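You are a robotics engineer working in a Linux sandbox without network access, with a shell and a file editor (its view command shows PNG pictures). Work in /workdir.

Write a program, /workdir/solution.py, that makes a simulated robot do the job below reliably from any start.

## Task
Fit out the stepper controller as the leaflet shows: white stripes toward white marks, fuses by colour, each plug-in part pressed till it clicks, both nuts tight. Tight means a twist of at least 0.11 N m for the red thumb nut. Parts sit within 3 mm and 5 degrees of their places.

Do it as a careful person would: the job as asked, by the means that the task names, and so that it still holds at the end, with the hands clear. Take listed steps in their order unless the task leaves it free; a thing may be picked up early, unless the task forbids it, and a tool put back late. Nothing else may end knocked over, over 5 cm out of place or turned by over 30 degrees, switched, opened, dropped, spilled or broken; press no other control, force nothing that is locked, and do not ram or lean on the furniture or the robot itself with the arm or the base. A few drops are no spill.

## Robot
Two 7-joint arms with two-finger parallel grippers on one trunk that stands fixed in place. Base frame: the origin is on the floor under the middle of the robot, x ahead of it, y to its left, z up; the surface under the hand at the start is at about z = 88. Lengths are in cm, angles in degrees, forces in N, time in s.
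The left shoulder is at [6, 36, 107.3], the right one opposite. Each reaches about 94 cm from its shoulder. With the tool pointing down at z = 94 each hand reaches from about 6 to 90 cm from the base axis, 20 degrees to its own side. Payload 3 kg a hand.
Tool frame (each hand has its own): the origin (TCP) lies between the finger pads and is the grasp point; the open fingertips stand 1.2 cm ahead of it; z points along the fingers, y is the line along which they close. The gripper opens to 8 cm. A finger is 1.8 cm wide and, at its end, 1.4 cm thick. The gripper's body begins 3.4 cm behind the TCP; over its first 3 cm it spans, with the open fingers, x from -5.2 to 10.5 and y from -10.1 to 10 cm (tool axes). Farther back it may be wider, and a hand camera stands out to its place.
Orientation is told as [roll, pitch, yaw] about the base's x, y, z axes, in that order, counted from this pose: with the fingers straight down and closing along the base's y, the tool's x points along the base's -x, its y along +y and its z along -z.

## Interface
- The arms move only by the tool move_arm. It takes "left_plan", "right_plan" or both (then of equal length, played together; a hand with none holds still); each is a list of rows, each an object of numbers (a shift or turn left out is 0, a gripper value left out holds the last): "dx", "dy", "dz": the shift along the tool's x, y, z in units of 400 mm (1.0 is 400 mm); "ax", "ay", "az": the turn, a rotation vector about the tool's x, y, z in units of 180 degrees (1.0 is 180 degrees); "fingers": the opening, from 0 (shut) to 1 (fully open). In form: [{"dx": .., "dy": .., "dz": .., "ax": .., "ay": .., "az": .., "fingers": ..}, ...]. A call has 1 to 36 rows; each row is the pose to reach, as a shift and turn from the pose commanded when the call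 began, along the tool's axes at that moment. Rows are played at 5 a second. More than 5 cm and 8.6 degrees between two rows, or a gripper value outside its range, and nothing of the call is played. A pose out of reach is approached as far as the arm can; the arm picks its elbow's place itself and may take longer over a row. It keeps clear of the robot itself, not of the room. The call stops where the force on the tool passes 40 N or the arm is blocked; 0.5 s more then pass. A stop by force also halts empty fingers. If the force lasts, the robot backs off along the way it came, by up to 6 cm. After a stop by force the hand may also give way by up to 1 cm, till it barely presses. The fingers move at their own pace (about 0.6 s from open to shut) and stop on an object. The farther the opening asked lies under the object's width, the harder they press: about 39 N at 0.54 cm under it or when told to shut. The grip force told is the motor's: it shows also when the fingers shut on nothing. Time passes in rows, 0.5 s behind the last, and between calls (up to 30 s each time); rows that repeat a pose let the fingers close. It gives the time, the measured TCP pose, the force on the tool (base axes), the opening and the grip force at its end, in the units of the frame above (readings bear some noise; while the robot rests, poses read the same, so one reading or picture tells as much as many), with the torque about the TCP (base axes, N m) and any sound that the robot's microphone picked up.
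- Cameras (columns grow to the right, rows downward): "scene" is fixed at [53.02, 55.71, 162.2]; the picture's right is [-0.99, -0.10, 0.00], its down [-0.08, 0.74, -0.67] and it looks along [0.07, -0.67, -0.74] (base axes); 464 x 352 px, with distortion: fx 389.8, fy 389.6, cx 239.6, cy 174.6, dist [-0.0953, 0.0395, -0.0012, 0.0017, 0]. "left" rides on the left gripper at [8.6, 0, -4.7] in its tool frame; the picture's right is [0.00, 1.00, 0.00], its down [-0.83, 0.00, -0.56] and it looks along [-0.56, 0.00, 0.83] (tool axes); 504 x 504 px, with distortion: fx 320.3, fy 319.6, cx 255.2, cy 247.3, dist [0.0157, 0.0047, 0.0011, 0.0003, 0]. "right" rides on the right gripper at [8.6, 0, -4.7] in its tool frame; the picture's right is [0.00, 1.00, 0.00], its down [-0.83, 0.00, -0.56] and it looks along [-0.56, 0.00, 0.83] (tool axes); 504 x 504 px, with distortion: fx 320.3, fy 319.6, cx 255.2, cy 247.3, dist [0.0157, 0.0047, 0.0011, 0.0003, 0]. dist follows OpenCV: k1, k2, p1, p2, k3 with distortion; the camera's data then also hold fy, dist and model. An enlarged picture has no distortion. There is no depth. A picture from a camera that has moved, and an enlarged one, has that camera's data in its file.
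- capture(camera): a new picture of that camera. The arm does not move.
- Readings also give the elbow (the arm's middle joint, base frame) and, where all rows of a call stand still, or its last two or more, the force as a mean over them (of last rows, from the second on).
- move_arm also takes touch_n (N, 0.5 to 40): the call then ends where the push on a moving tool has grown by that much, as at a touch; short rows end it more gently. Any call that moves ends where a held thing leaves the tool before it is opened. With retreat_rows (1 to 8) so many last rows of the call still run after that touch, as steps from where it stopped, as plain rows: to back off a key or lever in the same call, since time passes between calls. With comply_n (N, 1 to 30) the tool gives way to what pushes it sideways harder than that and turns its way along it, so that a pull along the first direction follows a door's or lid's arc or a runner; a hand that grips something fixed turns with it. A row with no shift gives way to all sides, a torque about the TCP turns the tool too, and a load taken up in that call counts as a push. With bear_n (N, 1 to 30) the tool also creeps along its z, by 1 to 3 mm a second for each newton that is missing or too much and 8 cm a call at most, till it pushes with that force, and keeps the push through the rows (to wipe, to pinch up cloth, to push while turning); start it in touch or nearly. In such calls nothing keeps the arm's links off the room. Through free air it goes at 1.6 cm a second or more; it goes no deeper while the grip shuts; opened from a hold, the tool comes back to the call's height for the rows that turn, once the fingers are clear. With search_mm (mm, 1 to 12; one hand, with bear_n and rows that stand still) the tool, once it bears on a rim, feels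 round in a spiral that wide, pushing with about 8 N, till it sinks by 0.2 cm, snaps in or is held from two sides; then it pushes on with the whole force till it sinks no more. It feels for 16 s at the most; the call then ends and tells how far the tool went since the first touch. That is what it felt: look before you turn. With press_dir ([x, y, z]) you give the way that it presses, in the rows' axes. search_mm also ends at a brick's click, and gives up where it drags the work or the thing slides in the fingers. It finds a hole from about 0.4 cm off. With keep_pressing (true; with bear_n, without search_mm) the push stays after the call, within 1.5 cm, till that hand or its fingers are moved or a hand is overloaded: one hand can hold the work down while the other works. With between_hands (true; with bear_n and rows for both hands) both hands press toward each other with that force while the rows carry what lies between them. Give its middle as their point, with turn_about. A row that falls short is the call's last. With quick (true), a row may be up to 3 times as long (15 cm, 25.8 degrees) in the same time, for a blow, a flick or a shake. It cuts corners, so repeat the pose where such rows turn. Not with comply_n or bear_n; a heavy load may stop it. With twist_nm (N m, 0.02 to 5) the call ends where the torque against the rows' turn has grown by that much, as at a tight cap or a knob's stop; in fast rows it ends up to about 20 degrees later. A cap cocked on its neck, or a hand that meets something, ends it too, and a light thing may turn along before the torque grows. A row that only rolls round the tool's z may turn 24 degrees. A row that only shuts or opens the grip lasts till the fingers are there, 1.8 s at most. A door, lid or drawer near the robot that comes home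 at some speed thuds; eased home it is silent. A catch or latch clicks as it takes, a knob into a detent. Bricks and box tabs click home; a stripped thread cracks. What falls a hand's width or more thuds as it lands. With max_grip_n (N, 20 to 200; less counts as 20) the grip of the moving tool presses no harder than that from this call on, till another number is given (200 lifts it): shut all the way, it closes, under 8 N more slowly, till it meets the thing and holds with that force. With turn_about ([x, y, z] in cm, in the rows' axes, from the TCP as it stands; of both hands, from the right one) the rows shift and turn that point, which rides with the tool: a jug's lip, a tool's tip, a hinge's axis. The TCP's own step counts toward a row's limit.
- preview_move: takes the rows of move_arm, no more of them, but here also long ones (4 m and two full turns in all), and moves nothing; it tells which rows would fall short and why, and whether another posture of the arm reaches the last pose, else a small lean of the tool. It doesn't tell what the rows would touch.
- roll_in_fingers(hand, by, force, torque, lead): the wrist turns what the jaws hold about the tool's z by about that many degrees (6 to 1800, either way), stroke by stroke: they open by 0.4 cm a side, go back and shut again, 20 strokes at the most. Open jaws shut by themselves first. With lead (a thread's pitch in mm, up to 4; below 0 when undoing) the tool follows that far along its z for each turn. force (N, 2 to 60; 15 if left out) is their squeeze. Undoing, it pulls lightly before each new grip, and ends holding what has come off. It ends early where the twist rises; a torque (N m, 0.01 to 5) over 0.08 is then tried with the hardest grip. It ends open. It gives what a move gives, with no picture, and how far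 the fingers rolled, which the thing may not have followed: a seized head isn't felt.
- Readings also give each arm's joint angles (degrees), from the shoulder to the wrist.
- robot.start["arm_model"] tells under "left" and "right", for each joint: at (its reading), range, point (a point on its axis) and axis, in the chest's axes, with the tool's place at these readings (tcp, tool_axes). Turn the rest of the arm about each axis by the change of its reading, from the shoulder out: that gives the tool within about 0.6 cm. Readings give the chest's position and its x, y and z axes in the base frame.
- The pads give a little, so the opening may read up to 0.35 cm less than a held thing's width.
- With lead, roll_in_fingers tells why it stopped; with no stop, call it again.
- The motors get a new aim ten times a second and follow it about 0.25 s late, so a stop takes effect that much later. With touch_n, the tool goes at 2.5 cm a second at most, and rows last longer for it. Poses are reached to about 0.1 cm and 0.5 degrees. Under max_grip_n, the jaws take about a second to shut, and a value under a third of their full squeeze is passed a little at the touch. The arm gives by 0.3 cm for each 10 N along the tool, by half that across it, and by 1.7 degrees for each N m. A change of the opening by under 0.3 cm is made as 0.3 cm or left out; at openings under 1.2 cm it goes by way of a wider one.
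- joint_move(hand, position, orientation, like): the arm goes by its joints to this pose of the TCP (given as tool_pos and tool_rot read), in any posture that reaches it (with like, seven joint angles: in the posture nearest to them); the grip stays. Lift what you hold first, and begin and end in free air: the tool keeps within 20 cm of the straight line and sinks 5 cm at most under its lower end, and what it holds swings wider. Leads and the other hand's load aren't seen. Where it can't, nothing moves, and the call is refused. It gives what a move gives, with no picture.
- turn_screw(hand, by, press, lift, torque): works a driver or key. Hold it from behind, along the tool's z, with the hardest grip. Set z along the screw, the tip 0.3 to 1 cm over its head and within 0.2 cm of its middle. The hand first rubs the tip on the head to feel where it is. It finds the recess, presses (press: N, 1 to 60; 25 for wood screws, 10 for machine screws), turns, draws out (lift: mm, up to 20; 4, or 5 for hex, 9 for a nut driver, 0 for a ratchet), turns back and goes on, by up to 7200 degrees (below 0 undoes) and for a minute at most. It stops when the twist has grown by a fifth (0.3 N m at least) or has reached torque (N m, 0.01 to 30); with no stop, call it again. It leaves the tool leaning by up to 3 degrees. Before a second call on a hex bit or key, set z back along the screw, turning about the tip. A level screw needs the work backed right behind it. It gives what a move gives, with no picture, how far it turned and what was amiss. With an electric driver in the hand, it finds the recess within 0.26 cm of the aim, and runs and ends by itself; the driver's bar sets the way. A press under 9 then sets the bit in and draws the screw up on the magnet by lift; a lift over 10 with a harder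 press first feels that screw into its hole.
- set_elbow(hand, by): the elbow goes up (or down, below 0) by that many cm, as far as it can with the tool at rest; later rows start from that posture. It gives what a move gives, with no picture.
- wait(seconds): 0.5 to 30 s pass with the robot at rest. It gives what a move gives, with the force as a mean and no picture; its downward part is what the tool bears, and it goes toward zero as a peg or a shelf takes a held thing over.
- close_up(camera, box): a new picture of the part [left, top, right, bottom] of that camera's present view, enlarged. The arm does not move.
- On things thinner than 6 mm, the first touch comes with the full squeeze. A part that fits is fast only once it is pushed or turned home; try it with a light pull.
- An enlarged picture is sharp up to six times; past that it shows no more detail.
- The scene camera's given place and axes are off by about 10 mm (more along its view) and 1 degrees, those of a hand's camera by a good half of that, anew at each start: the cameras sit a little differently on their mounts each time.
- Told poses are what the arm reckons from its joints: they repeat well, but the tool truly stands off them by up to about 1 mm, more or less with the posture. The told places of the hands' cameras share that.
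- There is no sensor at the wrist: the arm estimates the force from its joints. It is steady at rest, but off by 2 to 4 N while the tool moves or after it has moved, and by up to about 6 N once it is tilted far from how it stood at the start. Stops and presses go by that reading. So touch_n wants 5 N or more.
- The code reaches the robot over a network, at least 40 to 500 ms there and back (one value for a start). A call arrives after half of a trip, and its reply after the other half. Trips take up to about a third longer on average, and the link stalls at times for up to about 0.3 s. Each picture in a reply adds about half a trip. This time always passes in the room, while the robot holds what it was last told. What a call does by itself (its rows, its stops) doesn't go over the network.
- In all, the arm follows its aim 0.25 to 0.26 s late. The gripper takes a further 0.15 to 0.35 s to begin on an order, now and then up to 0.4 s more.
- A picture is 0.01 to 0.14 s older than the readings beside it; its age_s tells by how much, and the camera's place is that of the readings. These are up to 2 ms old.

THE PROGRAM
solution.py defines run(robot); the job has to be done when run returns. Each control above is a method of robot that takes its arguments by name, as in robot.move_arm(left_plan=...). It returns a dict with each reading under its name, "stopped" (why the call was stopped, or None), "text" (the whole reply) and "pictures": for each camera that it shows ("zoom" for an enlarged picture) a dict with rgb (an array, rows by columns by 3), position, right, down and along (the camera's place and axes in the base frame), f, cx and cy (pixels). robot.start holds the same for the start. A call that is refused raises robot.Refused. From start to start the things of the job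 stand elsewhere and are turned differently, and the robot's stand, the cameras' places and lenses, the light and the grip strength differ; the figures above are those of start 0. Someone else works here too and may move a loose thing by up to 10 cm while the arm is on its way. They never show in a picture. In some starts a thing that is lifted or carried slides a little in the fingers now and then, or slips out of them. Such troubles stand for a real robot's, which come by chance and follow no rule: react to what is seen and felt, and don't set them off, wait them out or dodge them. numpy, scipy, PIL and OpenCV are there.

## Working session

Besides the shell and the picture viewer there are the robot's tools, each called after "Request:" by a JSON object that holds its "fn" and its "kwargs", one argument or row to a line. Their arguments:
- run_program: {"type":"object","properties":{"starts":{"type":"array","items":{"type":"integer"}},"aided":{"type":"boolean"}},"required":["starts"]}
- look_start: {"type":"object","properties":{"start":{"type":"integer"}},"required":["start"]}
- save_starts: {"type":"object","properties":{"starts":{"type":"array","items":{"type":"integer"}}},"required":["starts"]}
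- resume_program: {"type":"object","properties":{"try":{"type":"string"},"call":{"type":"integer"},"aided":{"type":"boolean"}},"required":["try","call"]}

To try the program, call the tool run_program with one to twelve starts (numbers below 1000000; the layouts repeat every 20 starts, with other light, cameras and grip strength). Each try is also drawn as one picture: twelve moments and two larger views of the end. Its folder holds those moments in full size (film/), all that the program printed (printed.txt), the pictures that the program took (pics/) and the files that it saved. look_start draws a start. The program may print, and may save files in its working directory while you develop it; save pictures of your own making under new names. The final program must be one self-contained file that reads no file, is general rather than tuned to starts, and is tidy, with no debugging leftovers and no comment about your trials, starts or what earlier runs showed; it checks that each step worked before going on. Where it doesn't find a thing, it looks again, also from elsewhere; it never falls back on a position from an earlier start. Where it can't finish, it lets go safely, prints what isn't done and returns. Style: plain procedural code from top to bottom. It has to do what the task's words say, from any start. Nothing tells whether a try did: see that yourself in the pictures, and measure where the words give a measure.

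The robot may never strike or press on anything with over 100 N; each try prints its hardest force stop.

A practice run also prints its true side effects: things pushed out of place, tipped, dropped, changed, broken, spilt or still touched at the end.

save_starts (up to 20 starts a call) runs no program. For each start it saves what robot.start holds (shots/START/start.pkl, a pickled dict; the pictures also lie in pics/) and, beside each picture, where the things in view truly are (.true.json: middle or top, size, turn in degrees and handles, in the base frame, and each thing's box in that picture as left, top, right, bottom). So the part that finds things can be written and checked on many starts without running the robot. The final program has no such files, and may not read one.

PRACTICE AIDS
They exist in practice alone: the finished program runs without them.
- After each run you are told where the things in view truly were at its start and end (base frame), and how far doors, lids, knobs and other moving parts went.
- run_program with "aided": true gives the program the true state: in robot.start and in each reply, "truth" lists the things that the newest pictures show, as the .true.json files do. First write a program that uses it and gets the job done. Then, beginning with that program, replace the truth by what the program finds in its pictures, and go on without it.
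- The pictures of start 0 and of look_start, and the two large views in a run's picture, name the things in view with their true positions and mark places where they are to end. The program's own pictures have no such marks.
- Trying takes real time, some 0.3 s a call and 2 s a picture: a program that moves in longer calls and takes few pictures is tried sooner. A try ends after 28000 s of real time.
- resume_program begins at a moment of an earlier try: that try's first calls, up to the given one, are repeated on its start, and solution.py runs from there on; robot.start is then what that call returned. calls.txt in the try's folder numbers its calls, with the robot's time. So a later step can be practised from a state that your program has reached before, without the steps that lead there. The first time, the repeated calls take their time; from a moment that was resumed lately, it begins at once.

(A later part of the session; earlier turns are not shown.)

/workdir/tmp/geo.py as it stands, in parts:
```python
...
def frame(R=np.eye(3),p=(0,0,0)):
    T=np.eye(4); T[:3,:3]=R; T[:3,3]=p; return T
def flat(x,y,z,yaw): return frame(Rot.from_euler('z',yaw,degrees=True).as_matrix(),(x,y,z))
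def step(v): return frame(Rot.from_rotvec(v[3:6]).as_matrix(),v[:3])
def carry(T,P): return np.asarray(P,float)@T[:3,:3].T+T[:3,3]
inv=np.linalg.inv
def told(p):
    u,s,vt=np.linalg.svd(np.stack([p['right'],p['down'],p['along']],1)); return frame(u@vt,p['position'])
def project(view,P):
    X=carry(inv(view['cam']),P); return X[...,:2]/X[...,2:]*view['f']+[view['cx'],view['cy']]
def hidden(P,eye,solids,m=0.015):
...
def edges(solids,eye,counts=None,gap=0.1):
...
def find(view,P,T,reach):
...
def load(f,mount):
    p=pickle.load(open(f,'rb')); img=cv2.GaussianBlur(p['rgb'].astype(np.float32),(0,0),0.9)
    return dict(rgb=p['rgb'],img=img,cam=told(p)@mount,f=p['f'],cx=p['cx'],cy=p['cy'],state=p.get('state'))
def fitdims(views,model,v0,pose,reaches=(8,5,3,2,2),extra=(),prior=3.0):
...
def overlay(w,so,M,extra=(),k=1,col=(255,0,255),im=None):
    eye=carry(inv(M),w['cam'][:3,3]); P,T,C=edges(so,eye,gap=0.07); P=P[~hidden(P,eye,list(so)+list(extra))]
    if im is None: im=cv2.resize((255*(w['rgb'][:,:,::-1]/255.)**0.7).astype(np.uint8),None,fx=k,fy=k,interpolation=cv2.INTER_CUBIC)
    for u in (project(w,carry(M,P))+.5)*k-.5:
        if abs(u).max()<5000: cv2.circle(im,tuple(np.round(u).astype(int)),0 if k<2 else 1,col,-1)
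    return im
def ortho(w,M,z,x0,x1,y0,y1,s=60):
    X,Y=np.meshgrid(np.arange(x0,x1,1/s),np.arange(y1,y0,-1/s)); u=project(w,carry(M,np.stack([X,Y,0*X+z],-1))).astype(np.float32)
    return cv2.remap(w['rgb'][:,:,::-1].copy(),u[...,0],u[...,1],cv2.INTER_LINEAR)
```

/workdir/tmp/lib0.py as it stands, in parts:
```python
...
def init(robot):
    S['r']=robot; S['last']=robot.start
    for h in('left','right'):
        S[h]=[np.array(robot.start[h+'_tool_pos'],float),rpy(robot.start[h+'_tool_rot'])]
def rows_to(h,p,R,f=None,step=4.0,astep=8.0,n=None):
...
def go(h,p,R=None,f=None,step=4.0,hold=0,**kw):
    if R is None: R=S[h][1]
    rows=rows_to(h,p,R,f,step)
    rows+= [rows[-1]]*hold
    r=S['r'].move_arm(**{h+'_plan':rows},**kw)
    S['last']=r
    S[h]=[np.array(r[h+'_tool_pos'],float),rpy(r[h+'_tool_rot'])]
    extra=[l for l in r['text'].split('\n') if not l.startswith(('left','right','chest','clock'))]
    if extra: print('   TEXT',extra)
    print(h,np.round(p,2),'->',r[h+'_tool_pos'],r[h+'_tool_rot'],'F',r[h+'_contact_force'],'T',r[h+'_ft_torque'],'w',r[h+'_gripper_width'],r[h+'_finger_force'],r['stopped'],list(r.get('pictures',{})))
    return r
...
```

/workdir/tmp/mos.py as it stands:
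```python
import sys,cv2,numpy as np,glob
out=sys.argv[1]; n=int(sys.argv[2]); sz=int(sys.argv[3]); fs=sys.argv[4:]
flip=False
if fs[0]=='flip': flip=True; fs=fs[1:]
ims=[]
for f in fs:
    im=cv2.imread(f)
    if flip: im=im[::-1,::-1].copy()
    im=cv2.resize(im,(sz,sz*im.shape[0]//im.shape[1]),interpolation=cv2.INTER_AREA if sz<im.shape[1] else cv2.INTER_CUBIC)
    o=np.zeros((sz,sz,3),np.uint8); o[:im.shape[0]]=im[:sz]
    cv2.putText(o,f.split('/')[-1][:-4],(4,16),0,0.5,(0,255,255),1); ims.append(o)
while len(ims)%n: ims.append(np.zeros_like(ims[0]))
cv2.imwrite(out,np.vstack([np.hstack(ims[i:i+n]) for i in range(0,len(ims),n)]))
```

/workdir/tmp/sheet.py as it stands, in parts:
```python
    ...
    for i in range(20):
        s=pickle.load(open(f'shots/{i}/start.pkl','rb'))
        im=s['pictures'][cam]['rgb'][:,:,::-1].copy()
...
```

Request:
{"fn": "run_program", "kwargs": {
  "starts": [0]
}}

```text
start 0: the program ran to its end; ended at 125 s after 95 calls; force stops 0; side effects: none; picture: runs/006_start0/film.png
truly, at the start (base frame, cm): controller base middle [62.9, -2.1, 94.6], turned -92.0 degrees; white pillar middle [68.5, 20.3, 91.9], turned -92.0 degrees; white pillar middle [67.0, -24.9, 91.9], turned -92.0 degrees; fan bridge middle [73.9, -2.5, 91.9], turned -92.0 degrees; purple motor driver middle [58.6, 11.4, 91.4], turned -92.0 degrees; green terminal block middle [63.2, 11.3, 91.4], turned -92.0 degrees; purple motor driver middle [58.7, 16.0, 91.4], turned -2.0 degrees; green terminal block middle [63.3, 15.9, 91.4], turned -92.0 degrees; purple motor driver middle [58.9, 20.6, 91.4], turned -92.0 degrees; green terminal block middle [63.5, 20.5, 91.4], turned -2.0 degrees; purple motor driver middle [59.0,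 25.2, 91.4], turned 178.0 degrees; green terminal block middle [63.6, 25.0, 91.4], turned -92.0 degrees; red fuse middle [57.5, -20.0, 91.4], turned -92.0 degrees; blue fuse middle [57.3, -24.6, 91.4], turned -92.0 degrees; yellow fuse middle [57.6, -15.4, 91.4], turned -92.0 degrees; orange relay middle [62.2, -15.5, 91.5], turned -92.0 degrees
truly, at the end (base frame, cm): controller base middle [62.9, -2.1, 94.6], turned -92.0 degrees; white pillar middle [68.5, 20.3, 91.9], turned -92.0 degrees; white pillar middle [67.0, -24.9, 91.9], turned -92.0 degrees; fan bridge middle [73.9, -2.5, 91.9], turned -92.0 degrees; green terminal block middle [63.3, 15.9, 91.4], turned -92.0 degrees; green terminal block middle [63.5, 20.5, 91.4], turned -2.0 degrees; purple motor driver middle [59.0, 25.2, 91.4], turned 178.0 degrees; green terminal block middle [63.6, 25.0, 91.4], turned -92.0 degrees; red fuse middle [57.5, -20.0, 91.4], turned -92.0 degrees; blue fuse middle [57.3, -24.6, 91.4], turned -92.0 degrees; yellow fuse middle [57.6, -15.4, 91.4], turned -92.0 degrees; orange relay middle [62.2, -15.5, 91.5], turned -92.0 degrees; orange relay middle [62.1, -20.1, 91.5], turned -92.0 degrees; processor module middle [69.2, 24.9, 91.2], turned -92.0 degrees; black feed knob middle [57.1, -29.2, 91.2], turned -92.0 degrees; red thumb nut middle [61.9, -24.7, 91.0], turned -92.0 degrees
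37, 102.97] [0.2, -27.9, -1.8] F [1.4, 0.4, 0.3] T [0.05, 0.28, 0.0] w 7.99 0.1 None []
left [ 50  22 118] -> [50.02, 21.94, 117.89] [-0.2, 0.0, -90.1] F [0.9, 0.7, -0.5] T [-0.09, 0.04, -0.15] w 7.99 0.1 None []
left [ 50  22 112] -> [49.98, 22.01, 112.13] [0.9, -56.1, -90.6] F [-1.2, 2.8, 0.9] T [0.0, 0.23, -0.04] w 7.99 0.0 None []
right [ 50 -12 108] -> [49.81, -12.06, 108.05] [0.3, -0.1, 0.3] F [1.6, 0.3, -1.2] T [-0.08, 0.06, -0.01] w 1.96 0.1 None []
right [ 50 -12 108] -> [50.0, -12.04, 108.05] [-0.2, -0.1, -0.2] F [0.7, 0.2, -0.9] T [-0.05, -0.06, 0.03] w 1.96 0.1 None []
right [ 50 -12 108] -> [49.97, -12.02, 108.02] [0.1, 0.2, 0.1] F [-0.7, 1.2, -2.7] T [-0.25, -0.16, 0.02] w 1.96 0.1 None []
right [ 50 -12 108] -> [49.98, -12.03, 108.0] [0.1, 0.2, 0.1] F [-0.2, -0.1, -2.8] T [-0.1, -0.09, 0.07] w 1.96 0.0 None []
right [ 50 -12 108] -> [50.03, -11.94, 107.99] [-0.1, 0.1, 90.1] F [0.2, 1.6, -0.3] T [-0.17, -0.03, -0.17] w 1.96 0.1 None []
right [ 50 -12 108] -> [50.05, -11.94, 107.98] [-0.1, 0.1, 89.9] F [0.1, 0.4, -0.9] T [-0.02, -0.01, -0.06] w 1.96 0.1 None []
right [ 50 -12 108] -> [49.96, -11.95, 107.96] [-0.1, 0.1, 89.9] F [0.7, 0.5, -0.6] T [-0.11, 0.12, -0.08] w 1.96 0.0 None []
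right [ 50 -12 108] -> [49.97, -12.03, 108.09] [-0.1, 0.1, 89.9] F [0.0, 0.7, 0.3] T [-0.22, 0.0, -0.07] w 1.96 0.1 None []
right [ 50 -12 108] -> [50.09, -11.98, 107.96] [-0.2, -0.2, -179.7] F [0.1, 1.2, -1.3] T [-0.12, -0.11, 0.01] w 1.96 0.1 None []
right [ 50 -12 108] -> [50.0, -12.0, 107.97] [-0.1, -0.2, -179.9] F [0.1, 1.5, -0.7] T [-0.16, -0.09, -0.03] w 1.96 0.0 None []
right [ 50 -12 108] -> [49.96, -12.01, 108.04] [-0.2, 0.3, 179.6] F [-0.4, 0.5, -1.3] T [-0.07, -0.16, -0.03] w 1.96 0.1 None []
right [ 50 -12 108] -> [49.98, -11.98, 107.95] [0.4, -0.1, -179.9] F [0.1, 0.2, -1.5] T [-0.15, -0.04, -0.04] w 1.96 0.1 None []
right [ 50 -12 108] -> [49.99, -11.99, 108.04] [0.3, -0.1, -179.9] F [-0.4, 0.4, -1.8] T [-0.11, -0.14, -0.05] w 7.99 0.0 None []
right [ 50 -12 108] -> [49.98, -12.07, 107.96] [0.3, -0.1, -179.9] F [-0.3, 0.6, -1.3] T [-0.13, -0.07, -0.05] w 4.0 0.1 None []
right [ 50 -12 108] -> [50.03, -11.97, 108.02] [0.3, -0.1, -179.9] F [-0.6, 1.0, 0.0] T [-0.07, -0.09, -0.02] w 2.0 0.1 None []
right [ 50 -12 108] -> [50.03, -11.98, 108.02] [0.3, -0.1, -179.9] F [-0.5, 1.1, 0.1] T [-0.11, -0.11, -0.01] w 0.99 0.1 None []
right [ 50 -12 108] -> [50.03, -11.98, 108.02] [0.3, -0.1, -179.9] F [-0.6, 1.1, 0.1] T [-0.08, -0.1, -0.01] w 0.0 30.4 None []
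```

```bash
cd /workdir/runs/006_start0; head -22 printed.txt | cut -c1-150; python3 ../../tmp/mos.py ../../tmp/m.png 4 420 flip Hz0.png Hz1.png Hf0.png Hf1.png Hz2.png F4.png F2.png F0.png;  python3 ../../tmp/mos.py ../../tmp/m2.png 6 280 flip Pfy1.png Pfb2.png Pkn1.png Pre1.png Pnu1.png Ppi1.png Pd20.png Pd30.png Pd21.png Pt30.png Pt31.png Pmo0.png Pmo1.png Pre2.png G00.png G10.png G20.png G11.png
```

```text
left [ 45  50 118] -> [44.92, 50.02, 118.0] [-0.1, 0.1, 0.0] F [1.3, -0.1, -0.4] T [0.02, 0.2, -0.04] w 7.99 0.0 None []
right [ 63.77  -5.91 107.49] -> [63.8, -5.82, 107.52] [0.1, 0.3, 88.2] F [0.9, 1.5, -0.6] T [-0.19, -0.02, -0.11] w 7.99 0.1 None []
right [ 63.5  -13.53 107.72] -> [63.48, -13.58, 107.66] [-0.2, -20.4, 88.0] F [-0.8, 0.8, -2.7] T [0.1, -0.13, 0.07] w 7.99 0.0 None []
right [ 60.13  -2.   107.49] -> [60.13, -2.04, 107.48] [-0.1, -0.3, -2.3] F [0.5, -0.6, -0.9] T [-0.04, -0.12, -0.12] w 7.99 0.0 None []
right [ 59.97  -6.61 106.68] -> [59.91, -6.56, 106.7] [20.2, 0.1, -1.5] F [-0.1, -0.5, -0.9] T [0.12, -0.1, -0.09] w 7.99 0.1 None []
right [ 52.5   -1.74 107.72] -> [52.56, -1.7, 107.71] [-0.4, -19.7, -2.2] F [1.9, 2.0, -1.6] T [-0.2, 0.09, -0.26] w 7.99 0.2 None []
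right [ 62.13   1.2  107.49] -> [62.11, 1.19, 107.51] [-0.1, 0.3, -62.0] F [0.9, -0.4, -1.6] T [0.1, 0.05, -0.11] w 7.99 0.1 None []
right [ 61.01  -5.37 111.49] -> [61.05, -5.41, 111.5] [-0.1, -0.1, 60.2] F [0.6, 0.3, -0.6] T [-0.17, 0.02, -0.03] w 7.99 0.0 None []
right [ 67.67  -2.27 107.49] -> [67.67, -2.26, 107.44] [0.3, 0.0, 178.0] F [1.0, -0.2, -1.6] T [-0.06, 0.06, -0.04] w 7.99 0.0 None []
right [ 61.11 -24.7  102.84] -> [61.05, -24.69, 102.77] [-0.4, -0.5, 87.8] F [0.7, 1.7, 0.5] T [-0.26, 0.08, -0.01] w 7.99 0.0 None []
right [ 60.82 -32.89 102.65] -> [60.85, -32.85, 102.71] [0.1, -25.0, 87.8] F [0.8, -0.2, -1.3] T [0.02, -0.09, 0.02] w 7.99 0.0 None []
right [ 50.37 -21.67 102.65] -> [50.38, -21.83, 102.63] [-0.1, -24.9, -1.8] F [1.3, 0.7, -2.7] T [-0.23, 0.01, -0.16] w 7.99 0.2 None []
right [ 73.76  -6.26 104.99] -> [73.68, -6.2, 104.9] [-0.1, 0.3, 88.2] F [1.8, 0.9, -1.2] T [-0.13, 0.23, -0.09] w 7.99 0.0 None []
right [ 76.47  -5.24 104.99] -> [76.51, -5.21, 105.0] [0.2, -0.2, 132.9] F [1.7, 0.6, 0.9] T [-0.19, 0.13, -0.01] w 7.99 0.1 None []
right [ 67.31  -2.25 109.12] -> [67.28, -2.25, 109.14] [-0.1, 0.0, -2.2] F [0.1, 0.6, -0.7] T [-0.1, -0.06, -0.07] w 7.99 0.0 None []
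right [ 45 -50 118] -> [45.16, -50.0, 117.8] [0.0, -0.1, -0.1] F [-0.9, -0.1, -1.5] T [-0.11, -0.14, 0.01] w 7.99 0.1 None []
left [ 63.2   35.12 103.  ] -> [63.22, 35.12, 102.98] [0.1, -28.0, -92.3] F [0.2, 0.8, -1.6] T [-0.06, 0.24, -0.09] w 7.99 0.0 None []
left [ 49.54  22.38 103.  ] -> [49.61, 22.37, 102.97] [0.2, -27.9, -1.8] F [1.4, 0.4, 0.3] T [0.05, 0.28, 0.0] w 7.99 0.1 None []
left [ 50  22 118] -> [50.02, 21.94, 117.89] [-0.2, 0.0, -90.1] F [0.9, 0.7, -0.5] T [-0.09, 0.04, -0.15] w 7.99 0.1 None []
left [ 50  22 112] -> [49.98, 22.01, 112.13] [0.9, -56.1, -90.6] F [-1.2, 2.8, 0.9] T [0.0, 0.23, -0.04] w 7.99 0.0 None []
right [ 50 -12 108] -> [49.81, -12.06, 108.05] [0.3, -0.1, 0.3] F [1.6, 0.3, -1.2] T [-0.08, 0.06, -0.01] w 1.96 0.1 None []
right [ 50 -12 108] -> [50.0, -12.04, 108.05] [-0.2, -0.1, -0.2] F [0.7, 0.2, -0.9] T [-0.05, -0.06, 0.03] w 1.96 0.1 None []
```

View /workdir/tmp/m.png

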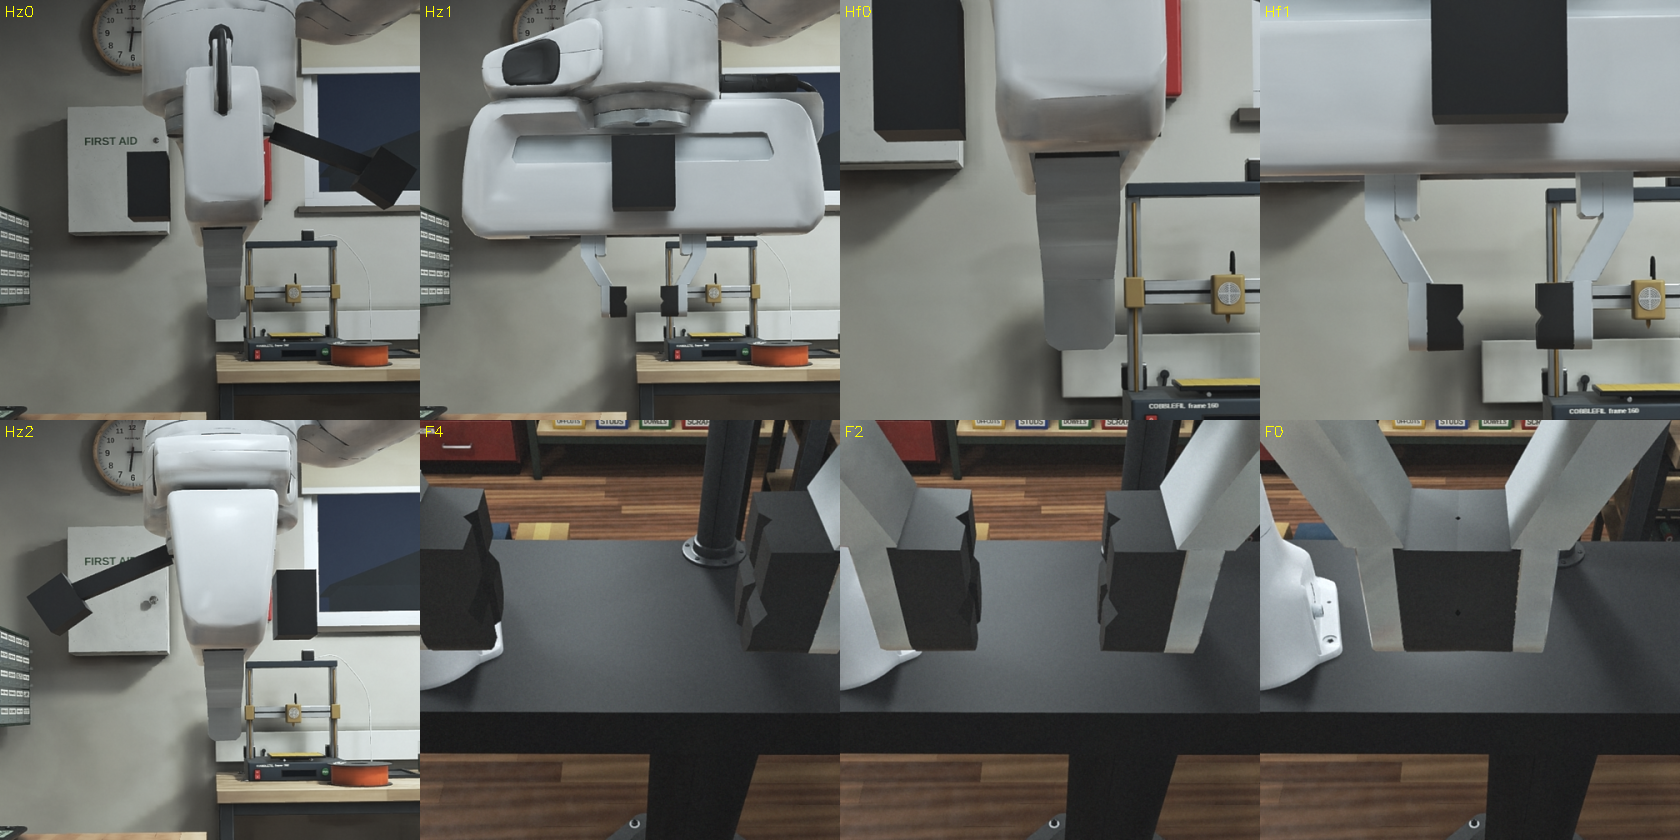

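View /workdir/tmp/m2.png

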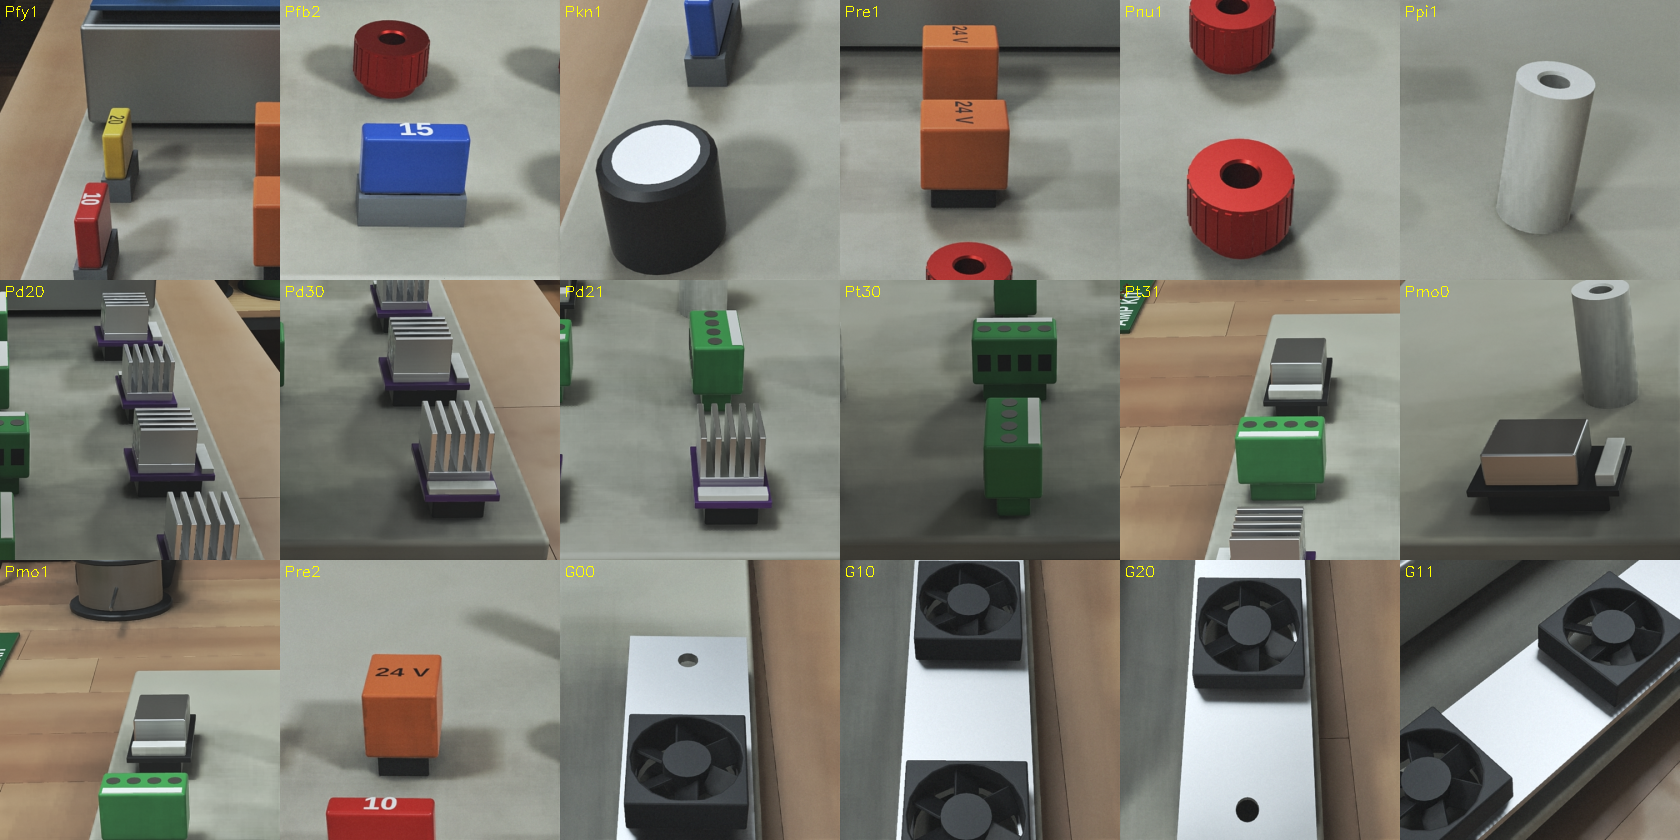

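```bash
cd /workdir; cat > tmp/m3.py <<'E'
from geo import *
DOWN=np.diag([-1.,1.,-1.])
def toolT(s,h): return frame(Rot.from_euler('xyz',s[h+'_tool_rot'],degrees=True).as_matrix()@DOWN,s[h+'_tool_pos'])
for h in('left','right'):
    o=[]
    for i in range(20):
        s=pickle.load(open(f'shots/{i}/start.pkl','rb')); M=inv(toolT(s,h))@told(s['pictures'][h]); o.append(np.r_[M[:3,3],M[:3,2],M[0,0]])
    print(h,np.mean(o,0),np.std(o,0))
o=[]
for f in sorted(glob.glob('runs/006_start0/[CG]*.pkl')):
    p=pickle.load(open(f,'rb')); M=inv(toolT(p['state'],'right'))@told(p); o.append(np.r_[M[:3,3],M[:3,2],M[0,0]])
print(np.mean(o,0),np.std(o,0))
XS=(-5.1,-1.7,1.7,5.1)
MARKS=[(x,3.55,1.82,.32,0,0) for x in XS]+[(x,-1.05,1.42,.37,0,0) for x in XS]+[(-8,2.05,1.52,.37,0,0)]
SOCK=[(x,4.4,2.08,1.18,0,.7) for x in XS]+[(x,.3,1.58,2.08,0,.7) for x in XS]+[(-8,3.9,1.68,3.08,0,.7)]+[(x,-3.9,1.93,.72,0,.7) for x in(-7.4,-4.4,-1.4)]+[(x,-3.9,1.58,1.98,0,.7) for x in(1.8,5)]
BOARD=MARKS+SOCK
def posefit(w,so,M,reaches):
    for reach in reaches:
        eye=carry(inv(M),w['cam'][:3,3]); P,T,C=edges(so,eye,gap=.2); k=~hidden(P,eye,so); P=P[k]; T=T[k]
        q,n,wt=find(w,carry(M,P),T@M[:3,:3].T,reach)
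        r=least_squares(lambda x:((project(w,carry(M@step(x),P))-q)*n).sum(1)*wt,np.zeros(6),loss='cauchy',f_scale=max(.5,reach/4)); M=M@step(r.x)
    return M,(P,q,n,wt),np.median(abs(r.fun[wt>0]))
def markfit(w,M):
    o=ortho(w,M,0,-12,12,-8,8,20).astype(np.float32).min(2); o=o-cv2.GaussianBlur(o,(0,0),12)
    t=np.zeros((240,400),np.float32)
    for x,y,a,b,_,_ in MARKS: cv2.rectangle(t,(int((x-a/2+10)*20),int((6-y-b/2)*20)),(int((x+a/2+10)*20),int((6-y+b/2)*20)),1,-1)
    t=cv2.GaussianBlur(t,(0,0),2); r=cv2.matchTemplate(o,t,cv2.TM_CCOEFF_NORMED); j=cv2.minMaxLoc(r)[3]
    return M@flat((j[0]-40)/20,-(j[1]-40)/20,0,0)
BD=flat(62.87,-2.1,94.13,-92); D=[]
for f in sorted(glob.glob('runs/006_start0/C*.pkl')):
    w=load(f,np.eye(4)); M=markfit(w,BD); M,d,e=posefit(w,MARKS,M,(8,5,3)); M,d,e=posefit(w,BOARD,M,(3,2)); D.append((w,d)); print(f,e,(inv(BD)@M)[:3,3])
def res(x):
    B=BD@flat(*x[6:10]); return np.concatenate([((project(dict(w,cam=w['cam']@step(x[:6])),carry(B,P))-q)*n).sum(1)*wt for w,(P,q,n,wt) in D])
r=least_squares(res,np.zeros(10),loss='soft_l1'); print(r.x[:3],np.degrees(r.x[3:6]),r.x[6:],np.median(abs(r.fun[r.fun!=0])))
pickle.dump(r.x,open('tmp/cal_r.pkl','wb'))
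E
python3 tmp/m3.py
```

```text
left [ 8.553  0.036 -4.645 -0.562 -0.     0.827 -0.   ] [0.083 0.085 0.027 0.001 0.001 0.    0.001]
right [ 8.559  0.005 -4.707 -0.562 -0.     0.827 -0.   ] [0.034 0.035 0.016 0.001 0.001 0.001 0.001]
[ 8.581 -0.026 -4.709 -0.562 -0.     0.827 -0.   ] [0.045 0.025 0.025 0.001 0.002 0.001 0.003]
runs/006_start0/C0.pkl 0.13081521629442566 [ 1.065 -0.308  0.783]
runs/006_start0/C1.pkl 0.1632102619395129 [ 1.264 -0.34   0.359]
runs/006_start0/C2.pkl 0.14472248174127536 [-0.238 -1.058  0.763]
runs/006_start0/C3.pkl 0.14681284639236442 [ 0.032 -1.033  0.815]
runs/006_start0/C4.pkl 0.19028793354151355 [-0.246 -1.215  0.362]
runs/006_start0/C5.pkl 0.14502166509407272 [-0.983 -0.294  0.769]
runs/006_start0/C6.pkl 0.6507965163610713 [0.514 0.637 0.21 ]
[-0.19   0.327  1.12 ] [-0.382 -0.262 -0.604] [ 0.065 -0.028  0.086  0.329] 0.27659989596642043
```

```bash
cd /workdir; cat > solution.py <<'E'
import numpy as np
from scipy.spatial.transform import Rotation as Rot
np.set_printoptions(precision=2,suppress=True,linewidth=170)
DOWN=np.diag([-1.,1.,-1.]); inv=np.linalg.inv
def frame(R=np.eye(3),p=(0,0,0)):
    T=np.eye(4); T[:3,:3]=R; T[:3,3]=p; return T
def told(p):
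    u,s,vt=np.linalg.svd(np.stack([p['right'],p['down'],p['along']],1)); return frame(u@vt,p['position'])
def toolT(s,h): return frame(Rot.from_euler('xyz',s[h+'_tool_rot'],degrees=True).as_matrix()@DOWN,s[h+'_tool_pos'])
def pose(x,y,z,yaw): return frame(Rot.from_euler('z',yaw,degrees=True).as_matrix()@DOWN,(x,y,z))
def vec(T): return np.r_[T[:3,3]*10,Rot.from_matrix(T[:3,:3]).as_rotvec(degrees=True)]
s,c=.5625,.8268
MOUNT=frame(np.array([[0,-c,-s],[1,0,0],[0,-s,c]]),(8.56,0,-4.7))
def run(robot):
    h='right'; cmd=told(robot.start['pictures'][h])@inv(MOUNT)
    P=[(60,-20,105,90),(60,-20,105,90),(60,-20,103,90),(60.05,-20,103,90),(60.1,-20,103,90),(60.15,-20,103,90),(60.15,-20,101,90),(62,-5,104,90),(62,-5,102,90),(62,-5,104,90),(60,-20,105,90),(60,-20,105,0),(72,-2,104,90),(72,-2,102,90),(60,-20,105,90)]
    for p in P:
        T=pose(*p); D=inv(cmd)@T; rv=Rot.from_matrix(D[:3,:3]).as_rotvec(); n=int(max(np.linalg.norm(D[:3,3])/4,np.degrees(np.linalg.norm(rv))/8))+1
        rows=[dict(zip(('dx','dy','dz','ax','ay','az'),map(float,np.r_[D[:3,3]/40,rv/np.pi]*(i+1)/n))) for i in range(n)]
        r=robot.move_arm(right_plan=rows); cmd=T
        q=robot.close_up(camera=h,box=[200,200,300,300]); w=robot.wait(seconds=1)
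        print(p,'read',vec(inv(T)@toolT(r,h)),'cam',vec(inv(T)@told(q['pictures']['zoom'])@inv(MOUNT)),'later',vec(inv(T)@toolT(w,h))[:3],w[h+'_contact_force'])
    print(q.keys())
E
```

```text
(no output)
```

Request:
{"fn": "run_program", "kwargs": {
  "starts": [0]
}}

```text
start 0: the program ran to its end; ended at 63 s after 45 calls; force stops 0; side effects: none; picture: runs/007_start0/film.png
truly, at the start (base frame, cm): controller base middle [62.9, -2.1, 94.6], turned -92.0 degrees; white pillar middle [68.5, 20.3, 91.9], turned -92.0 degrees; white pillar middle [67.0, -24.9, 91.9], turned -92.0 degrees; fan bridge middle [73.9, -2.5, 91.9], turned -92.0 degrees; purple motor driver middle [58.6, 11.4, 91.4], turned -92.0 degrees; green terminal block middle [63.2, 11.3, 91.4], turned -92.0 degrees; purple motor driver middle [58.7, 16.0, 91.4], turned -2.0 degrees; green terminal block middle [63.3, 15.9, 91.4], turned -92.0 degrees; purple motor driver middle [58.9, 20.6, 91.4], turned -92.0 degrees; green terminal block middle [63.5, 20.5, 91.4], turned -2.0 degrees; purple motor driver middle [59.0, 25.2, 91.4], turned 178.0 degrees; green terminal block middle [63.6, 25.0, 91.4], turned -92.0 degrees; red fuse middle [57.5, -20.0, 91.4], turned -92.0 degrees; blue fuse middle [57.3, -24.6, 91.4], turned -92.0 degrees; yellow fuse middle [57.6, -15.4, 91.4], turned -92.0 degrees; orange relay middle [62.2, -15.5, 91.5], turned -92.0 degrees
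truly, at the end (base frame, cm): controller base middle [62.9, -2.1, 94.6], turned -92.0 degrees; white pillar middle [68.5, 20.3, 91.9], turned -92.0 degrees; white pillar middle [67.0, -24.9, 91.9], turned -92.0 degrees; fan bridge middle [73.9, -2.5, 91.9], turned -92.0 degrees; purple motor driver middle [58.6, 11.4, 91.4], turned -92.0 degrees; green terminal block middle [63.2, 11.3, 91.4], turned -92.0 degrees; purple motor driver middle [58.7, 16.0, 91.4], turned -2.0 degrees; green terminal block middle [63.3, 15.9, 91.4], turned -92.0 degrees; purple motor driver middle [58.9, 20.6, 91.4], turned -92.0 degrees; green terminal block middle [63.5, 20.5, 91.4], turned -2.0 degrees; purple motor driver middle [59.0, 25.2, 91.4], turned 178.0 degrees; green terminal block middle [63.6, 25.0, 91.4], turned -92.0 degrees; red fuse middle [57.5, -20.0, 91.4], turned -92.0 degrees; blue fuse middle [57.3, -24.6, 91.4], turned -92.0 degrees; yellow fuse middle [57.6, -15.4, 91.4], turned -92.0 degrees; orange relay middle [62.2, -15.5, 91.5], turned -92.0 degrees
(60, -20, 105, 90) read [-0.3  0.  -0.2 -0.2  0.3 -0.2] cam [ 0.22 -0.57 -0.1  -0.15  0.27 -0.01] later [ 0.  -0.1 -0.1] [1.1, 0.9, -0.4]
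(60, -20, 105, 90) read [ 0.  -0.1 -0.1 -0.2  0.3  0. ] cam [ 0.32 -0.41 -0.11 -0.15  0.26  0.02] later [ 0.  -0.1 -0.1] [1.1, 0.9, -0.4]
(60, -20, 103, 90) read [ 0.   0.1  0.2 -0.1  0.3  0. ] cam [ 0.41 -0.28  0.19 -0.17  0.26  0.01] later [0.1 0.  0.3] [-0.2, -0.6, -1.8]
(60.05, -20, 103, 90) read [ 0.1  0.5  0.3 -0.2  0.3  0. ] cam [ 0.41  0.2  -0.12 -0.15  0.26  0.02] later [0.1 0.5 0.3] [-0.2, -0.5, -1.8]
(60.1, -20, 103, 90) read [ 0.2  0.3  0.2 -0.2  0.3  0. ] cam [ 0.2  -0.26 -0.04 -0.16  0.24 -0.  ] later [0.1 0.4 0. ] [0.6, 0.2, -1.4]
(60.15, -20, 103, 90) read [ 0.1  0.9  0.  -0.2  0.3  0. ] cam [ 0.2   0.24 -0.04 -0.16  0.24 -0.  ] later [0.1 0.9 0. ] [0.5, 0.3, -1.5]
(60.15, -20, 101, 90) read [ 0.   0.3  0.5 -0.2  0.3  0. ] cam [ 0.31 -0.1   0.18 -0.15  0.26  0.02] later [0.1 0.4 0.4] [-0.1, 0.9, -0.1]
(62, -5, 104, 90) read [-0.4  0.8  0.   0.1 -0.  -0. ] cam [-0.06  0.05  0.29  0.12 -0.07  0.1 ] later [0.1 0.6 0.4] [-0.5, 1.1, -0.3]
(62, -5, 102, 90) read [-0.2  0.5 -0.1  0.1 -0.  -0. ] cam [ 0.05  0.1   0.11  0.14 -0.06  0.06] later [-0.2  0.5  0.1] [0.7, 1.5, -0.7]
(62, -5, 104, 90) read [-0.3  0.3  0.6  0.1 -0.1  0. ] cam [ 0.05 -0.03  0.01  0.15 -0.06  0.07] later [-0.3  0.4  0.4] [0.7, 1.4, -1.4]
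(60, -20, 105, 90) read [-0.3  0.8  0.1  0.2 -0.2  0. ] cam [-0.07  0.19 -0.14  0.16 -0.09  0.05] later [-0.3  0.5  0.1] [1.0, 0.7, 0.8]
(60, -20, 105, 0) read [ 0.4  0.2  0.1  0.2 -0.2  0.2] cam [ 0.13  0.06 -0.21  0.16 -0.21  0.07] later [0.4 0.2 0.1] [0.8, -0.3, -0.1]
(72, -2, 104, 90) read [-0.2  0.6  0.8  0.1 -0.  -0.1] cam [ 0.18 -0.13  0.06  0.19 -0.03  0.12] later [-0.2  0.4  0.3] [0.1, 1.6, -1.6]
(72, -2, 102, 90) read [-0.4  0.7  0.6  0.1  0.   0.1] cam [ 0.19  0.21  0.18  0.16 -0.01  0.17] later [-0.3  0.8  0.5] [0.8, 1.3, -0.2]
(60, -20, 105, 90) read [-1.  -0.1  0.3  0.1  0.   0.1] cam [-0.73 -0.81  0.15  0.15 -0.03  0.13] later [-1.1 -0.4  0.4] [-1.7, -0.8, -0.9]
dict_keys(['stopped', 'text', '5.03 times; it has an f, cx and cy of its own', 'pictures'])
```

```bash
cd /workdir; cat $(ls -d runs/* | tail -1)/printed.txt
```

```text
(60, -20, 105, 90) read [-0.3  0.  -0.2 -0.2  0.3 -0.2] cam [ 0.22 -0.57 -0.1  -0.15  0.27 -0.01] later [ 0.  -0.1 -0.1] [1.1, 0.9, -0.4]
(60, -20, 105, 90) read [ 0.  -0.1 -0.1 -0.2  0.3  0. ] cam [ 0.32 -0.41 -0.11 -0.15  0.26  0.02] later [ 0.  -0.1 -0.1] [1.1, 0.9, -0.4]
(60, -20, 103, 90) read [ 0.   0.1  0.2 -0.1  0.3  0. ] cam [ 0.41 -0.28  0.19 -0.17  0.26  0.01] later [0.1 0.  0.3] [-0.2, -0.6, -1.8]
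(60.05, -20, 103, 90) read [ 0.1  0.5  0.3 -0.2  0.3  0. ] cam [ 0.41  0.2  -0.12 -0.15  0.26  0.02] later [0.1 0.5 0.3] [-0.2, -0.5, -1.8]
(60.1, -20, 103, 90) read [ 0.2  0.3  0.2 -0.2  0.3  0. ] cam [ 0.2  -0.26 -0.04 -0.16  0.24 -0.  ] later [0.1 0.4 0. ] [0.6, 0.2, -1.4]
(60.15, -20, 103, 90) read [ 0.1  0.9  0.  -0.2  0.3  0. ] cam [ 0.2   0.24 -0.04 -0.16  0.24 -0.  ] later [0.1 0.9 0. ] [0.5, 0.3, -1.5]
(60.15, -20, 101, 90) read [ 0.   0.3  0.5 -0.2  0.3  0. ] cam [ 0.31 -0.1   0.18 -0.15  0.26  0.02] later [0.1 0.4 0.4] [-0.1, 0.9, -0.1]
(62, -5, 104, 90) read [-0.4  0.8  0.   0.1 -0.  -0. ] cam [-0.06  0.05  0.29  0.12 -0.07  0.1 ] later [0.1 0.6 0.4] [-0.5, 1.1, -0.3]
(62, -5, 102, 90) read [-0.2  0.5 -0.1  0.1 -0.  -0. ] cam [ 0.05  0.1   0.11  0.14 -0.06  0.06] later [-0.2  0.5  0.1] [0.7, 1.5, -0.7]
(62, -5, 104, 90) read [-0.3  0.3  0.6  0.1 -0.1  0. ] cam [ 0.05 -0.03  0.01  0.15 -0.06  0.07] later [-0.3  0.4  0.4] [0.7, 1.4, -1.4]
(60, -20, 105, 90) read [-0.3  0.8  0.1  0.2 -0.2  0. ] cam [-0.07  0.19 -0.14  0.16 -0.09  0.05] later [-0.3  0.5  0.1] [1.0, 0.7, 0.8]
(60, -20, 105, 0) read [ 0.4  0.2  0.1  0.2 -0.2  0.2] cam [ 0.13  0.06 -0.21  0.16 -0.21  0.07] later [0.4 0.2 0.1] [0.8, -0.3, -0.1]
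(72, -2, 104, 90) read [-0.2  0.6  0.8  0.1 -0.  -0.1] cam [ 0.18 -0.13  0.06  0.19 -0.03  0.12] later [-0.2  0.4  0.3] [0.1, 1.6, -1.6]
(72, -2, 102, 90) read [-0.4  0.7  0.6  0.1  0.   0.1] cam [ 0.19  0.21  0.18  0.16 -0.01  0.17] later [-0.3  0.8  0.5] [0.8, 1.3, -0.2]
(60, -20, 105, 90) read [-1.  -0.1  0.3  0.1  0.   0.1] cam [-0.73 -0.81  0.15  0.15 -0.03  0.13] later [-1.1 -0.4  0.4] [-1.7, -0.8, -0.9]
dict_keys(['stopped', 'text', '5.03 times; it has an f, cx and cy of its own', 'pictures'])
```

```bash
cd /workdir
sed -i "s/C\*.pkl/C[0-5].pkl/" tmp/m3.py; python3 tmp/m3.py | tail -1
cat > tmp/m4.py <<'E'
from geo import *
v=pickle.load(open('tmp/ba1.pkl','rb')); ml=step(np.r_[v[3:6],v[:3]]); xr=pickle.load(open('tmp/cal_r.pkl','rb')); mr=step(xr[:6])
BD=flat(62.9,-2.1,90.4,-92); BR=flat(62.87,-2.1,90.4,-92)@flat(*xr[6:10])
ims=[]
def run(name,files,mount,B,xy,yaw,model,v0,reaches=(25,14,8,5,3,2),n=2,prior=8):
    views=[load('runs/'+f+'.pkl',mount) for f in files]
    pose=lambda v:B@flat(v[0],v[1],v[2],v[3]*10)
    # coarse shift
    p0=[*xy,0,yaw/10]; so=model(v0)
    r,e=fitdims(views,lambda v:so,p0,pose,reaches=reaches[:4],prior=np.array([1,1,60,30]))
    r,e=fitdims(views,lambda v:model(v[4:]),np.r_[r,v0],pose,reaches=reaches[2:],prior=np.r_[1,1,prior,prior,np.full(len(v0),prior)])
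    print(name,r[:4],r[4:],round(e,2))
    for w in views[:n]:
        im=overlay(w,model(r[4:]),pose(r),k=1); c=np.clip(project(w,carry(pose(r),[0,0,1])),160,344).astype(int); ims.append(im[c[1]-160:c[1]+160,c[0]-160:c[0]+160][::-1,::-1] if name[0]!='G' else cv2.resize(im,(320,320)))
A='005_start0/';C='006_start0/'
term=lambda v:[(0,0,v[0],v[1],0,v[2]),(0,0,v[3],v[4],v[2],v[5]),(0,v[6],v[7],v[8],v[5],v[5])]+[(k*v[9],v[10],v[11],0,v[5],v[5]) for k in(-1.5,-.5,.5,1.5)]
run('term',[A+'L13',C+'Pt30',A+'M13',C+'Pt31'],ml,BD,(-27.15,-.2),0,term,[1.54,.64,.6,2.1,1.2,1.9,-.42,1.9,.25,.5,.1,.34])
drv=lambda v:[(0,0,v[0],v[1],0,v[2]),(0,0,v[3],v[4],v[2],v[5]),(0,v[6],v[7],v[8],v[5],v[9]),(0,v[10],v[11],v[12],v[5],v[13])]
run('drv',[A+'L02',C+'Pd20',A+'M02',C+'Pd21'],ml,BD,(-22.55,-4.8),0,drv,[1.04,1.54,.6,1.6,2.1,.76,.15,1.3,1.4,2.0,-.85,1.4,.3,.9])
run('mod',[A+'L23',C+'Pmo0',A+'M23',C+'Pmo1'],ml,BD,(-27.15,4.95),0,drv,[1.14,2.54,.6,1.7,3.1,.76,.3,1.4,2.0,1.5,-1.25,1.4,.35,.95])
rel=lambda v:[(0,0,v[0],v[1],0,v[2]),(0,0,v[3],v[4],v[2],v[5])]
run('relay',[C+'Pre0',C+'Pre1',C+'Pre2'],mr,BR,(18,-.2),0,rel,[1.04,1.44,.6,1.6,2.0,2.2])
fu=lambda v:[(0,0,v[0],v[1],0,v[2]),(0,0,v[3],v[4],v[2],v[5])]
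run('fuse',[C+'Pfb0',C+'Pfb2',C+'Pfb1'],mr,BR,(22.6,-4.8),0,fu,[1.93,.72,.7,1.9,.5,1.9])
kn=lambda v:[(0,0,v[0],0,0,v[1]),(0,0,v[2],0,v[1],v[3]),(0,0,v[4],0,v[3],v[3])]
run('knob',[C+'Pkn0',C+'Pkn1',C+'Pkn2'],mr,BR,(27.2,-4.8),0,kn,[1.9,1.5,1.7,1.6,1.3])
nu=lambda v:[(0,0,v[0],0,0,v[1]),(0,0,v[2],0,v[1],v[3]),(0,0,v[4],0,v[3],v[3])]
run('nut',[C+'Pnu0',C+'Pnu1',C+'Pnu2'],mr,BR,(27.2,-.2),0,nu,[1.1,.3,1.6,1.2,.6])
pi=lambda v:[(0,0,v[0],0,0,v[1]),(0,0,v[2],0,v[1],v[1])]
run('pillar',[C+'Ppi0',C+'Ppi1',C+'Ppi2'],mr,BR,(22.6,4.85),0,pi,[1.4,3,.65])
br=lambda v:[(0,0,v[0],v[1],v[2],v[3])]+[(k*v[4],0,v[5],v[5],v[3],v[6]) for k in(-1,1)]+[(k*v[7],0,v[8],0,v[3],v[3]) for k in(-1,1)]+[(k*v[4],0,v[9],0,v[6],v[6]) for k in(-1,1)]
run('Gbridge',[C+f'G{j}{k}' for k in range(3) for j in range(3)],mr,BR,(0,11),0,br,[18,3.4,.8,1.1,3.4,3,2.1,8,.58,2.8],reaches=(14,10,8,5,3,2))
cv2.imwrite('tmp/m.png',np.vstack([np.hstack(ims[i:i+6]) for i in range(0,18,6)]))
E
python3 tmp/m4.py
```

```text
[-0.175  0.321  1.134] [-0.384 -0.288 -0.545] [ 0.056 -0.029  0.08   0.256] 0.2264361094951471
term [-27.179  -0.123  -0.054  -0.022] [ 1.565  0.722  0.586  2.11   1.142  1.891 -0.435  1.912  0.256  0.499  0.083  0.342] 0.51
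drv [-22.596  -4.705  -0.066   0.015] [ 1.051  1.592  0.587  1.53   2.087  0.765  0.149  1.281  1.402  1.979 -0.891  1.383  0.3    0.893] 0.46
mod [-27.123   5.017   0.095  -0.008] [ 1.08   2.539  0.658  1.765  3.118  0.805  0.273  1.455  1.962  1.542 -1.279  1.509  0.289  1.003] 0.39
relay [17.976 -0.196 -0.021  0.018] [1.097 1.487 0.604 1.534 1.942 2.115] 0.4
fuse [22.559 -4.784 -0.043  0.01 ] [1.957 0.739 0.642 1.885 0.497 1.847] 0.45
knob [27.185 -4.788 -0.036 -1.025] [1.801 1.496 1.588 1.602 1.308] 0.72
nut [27.173 -0.192 -0.028 -0.   ] [1.215 0.287 1.607 1.19  0.643] 0.55
pillar [22.557  4.865 -0.033 -0.   ] [1.404 3.002 0.649] 0.28
Gbridge [ 0.05  11.104 -0.079 -0.   ] [18.     3.414  0.809  1.113  3.402  2.983  2.079  8.     0.578  2.778] 0.31
```

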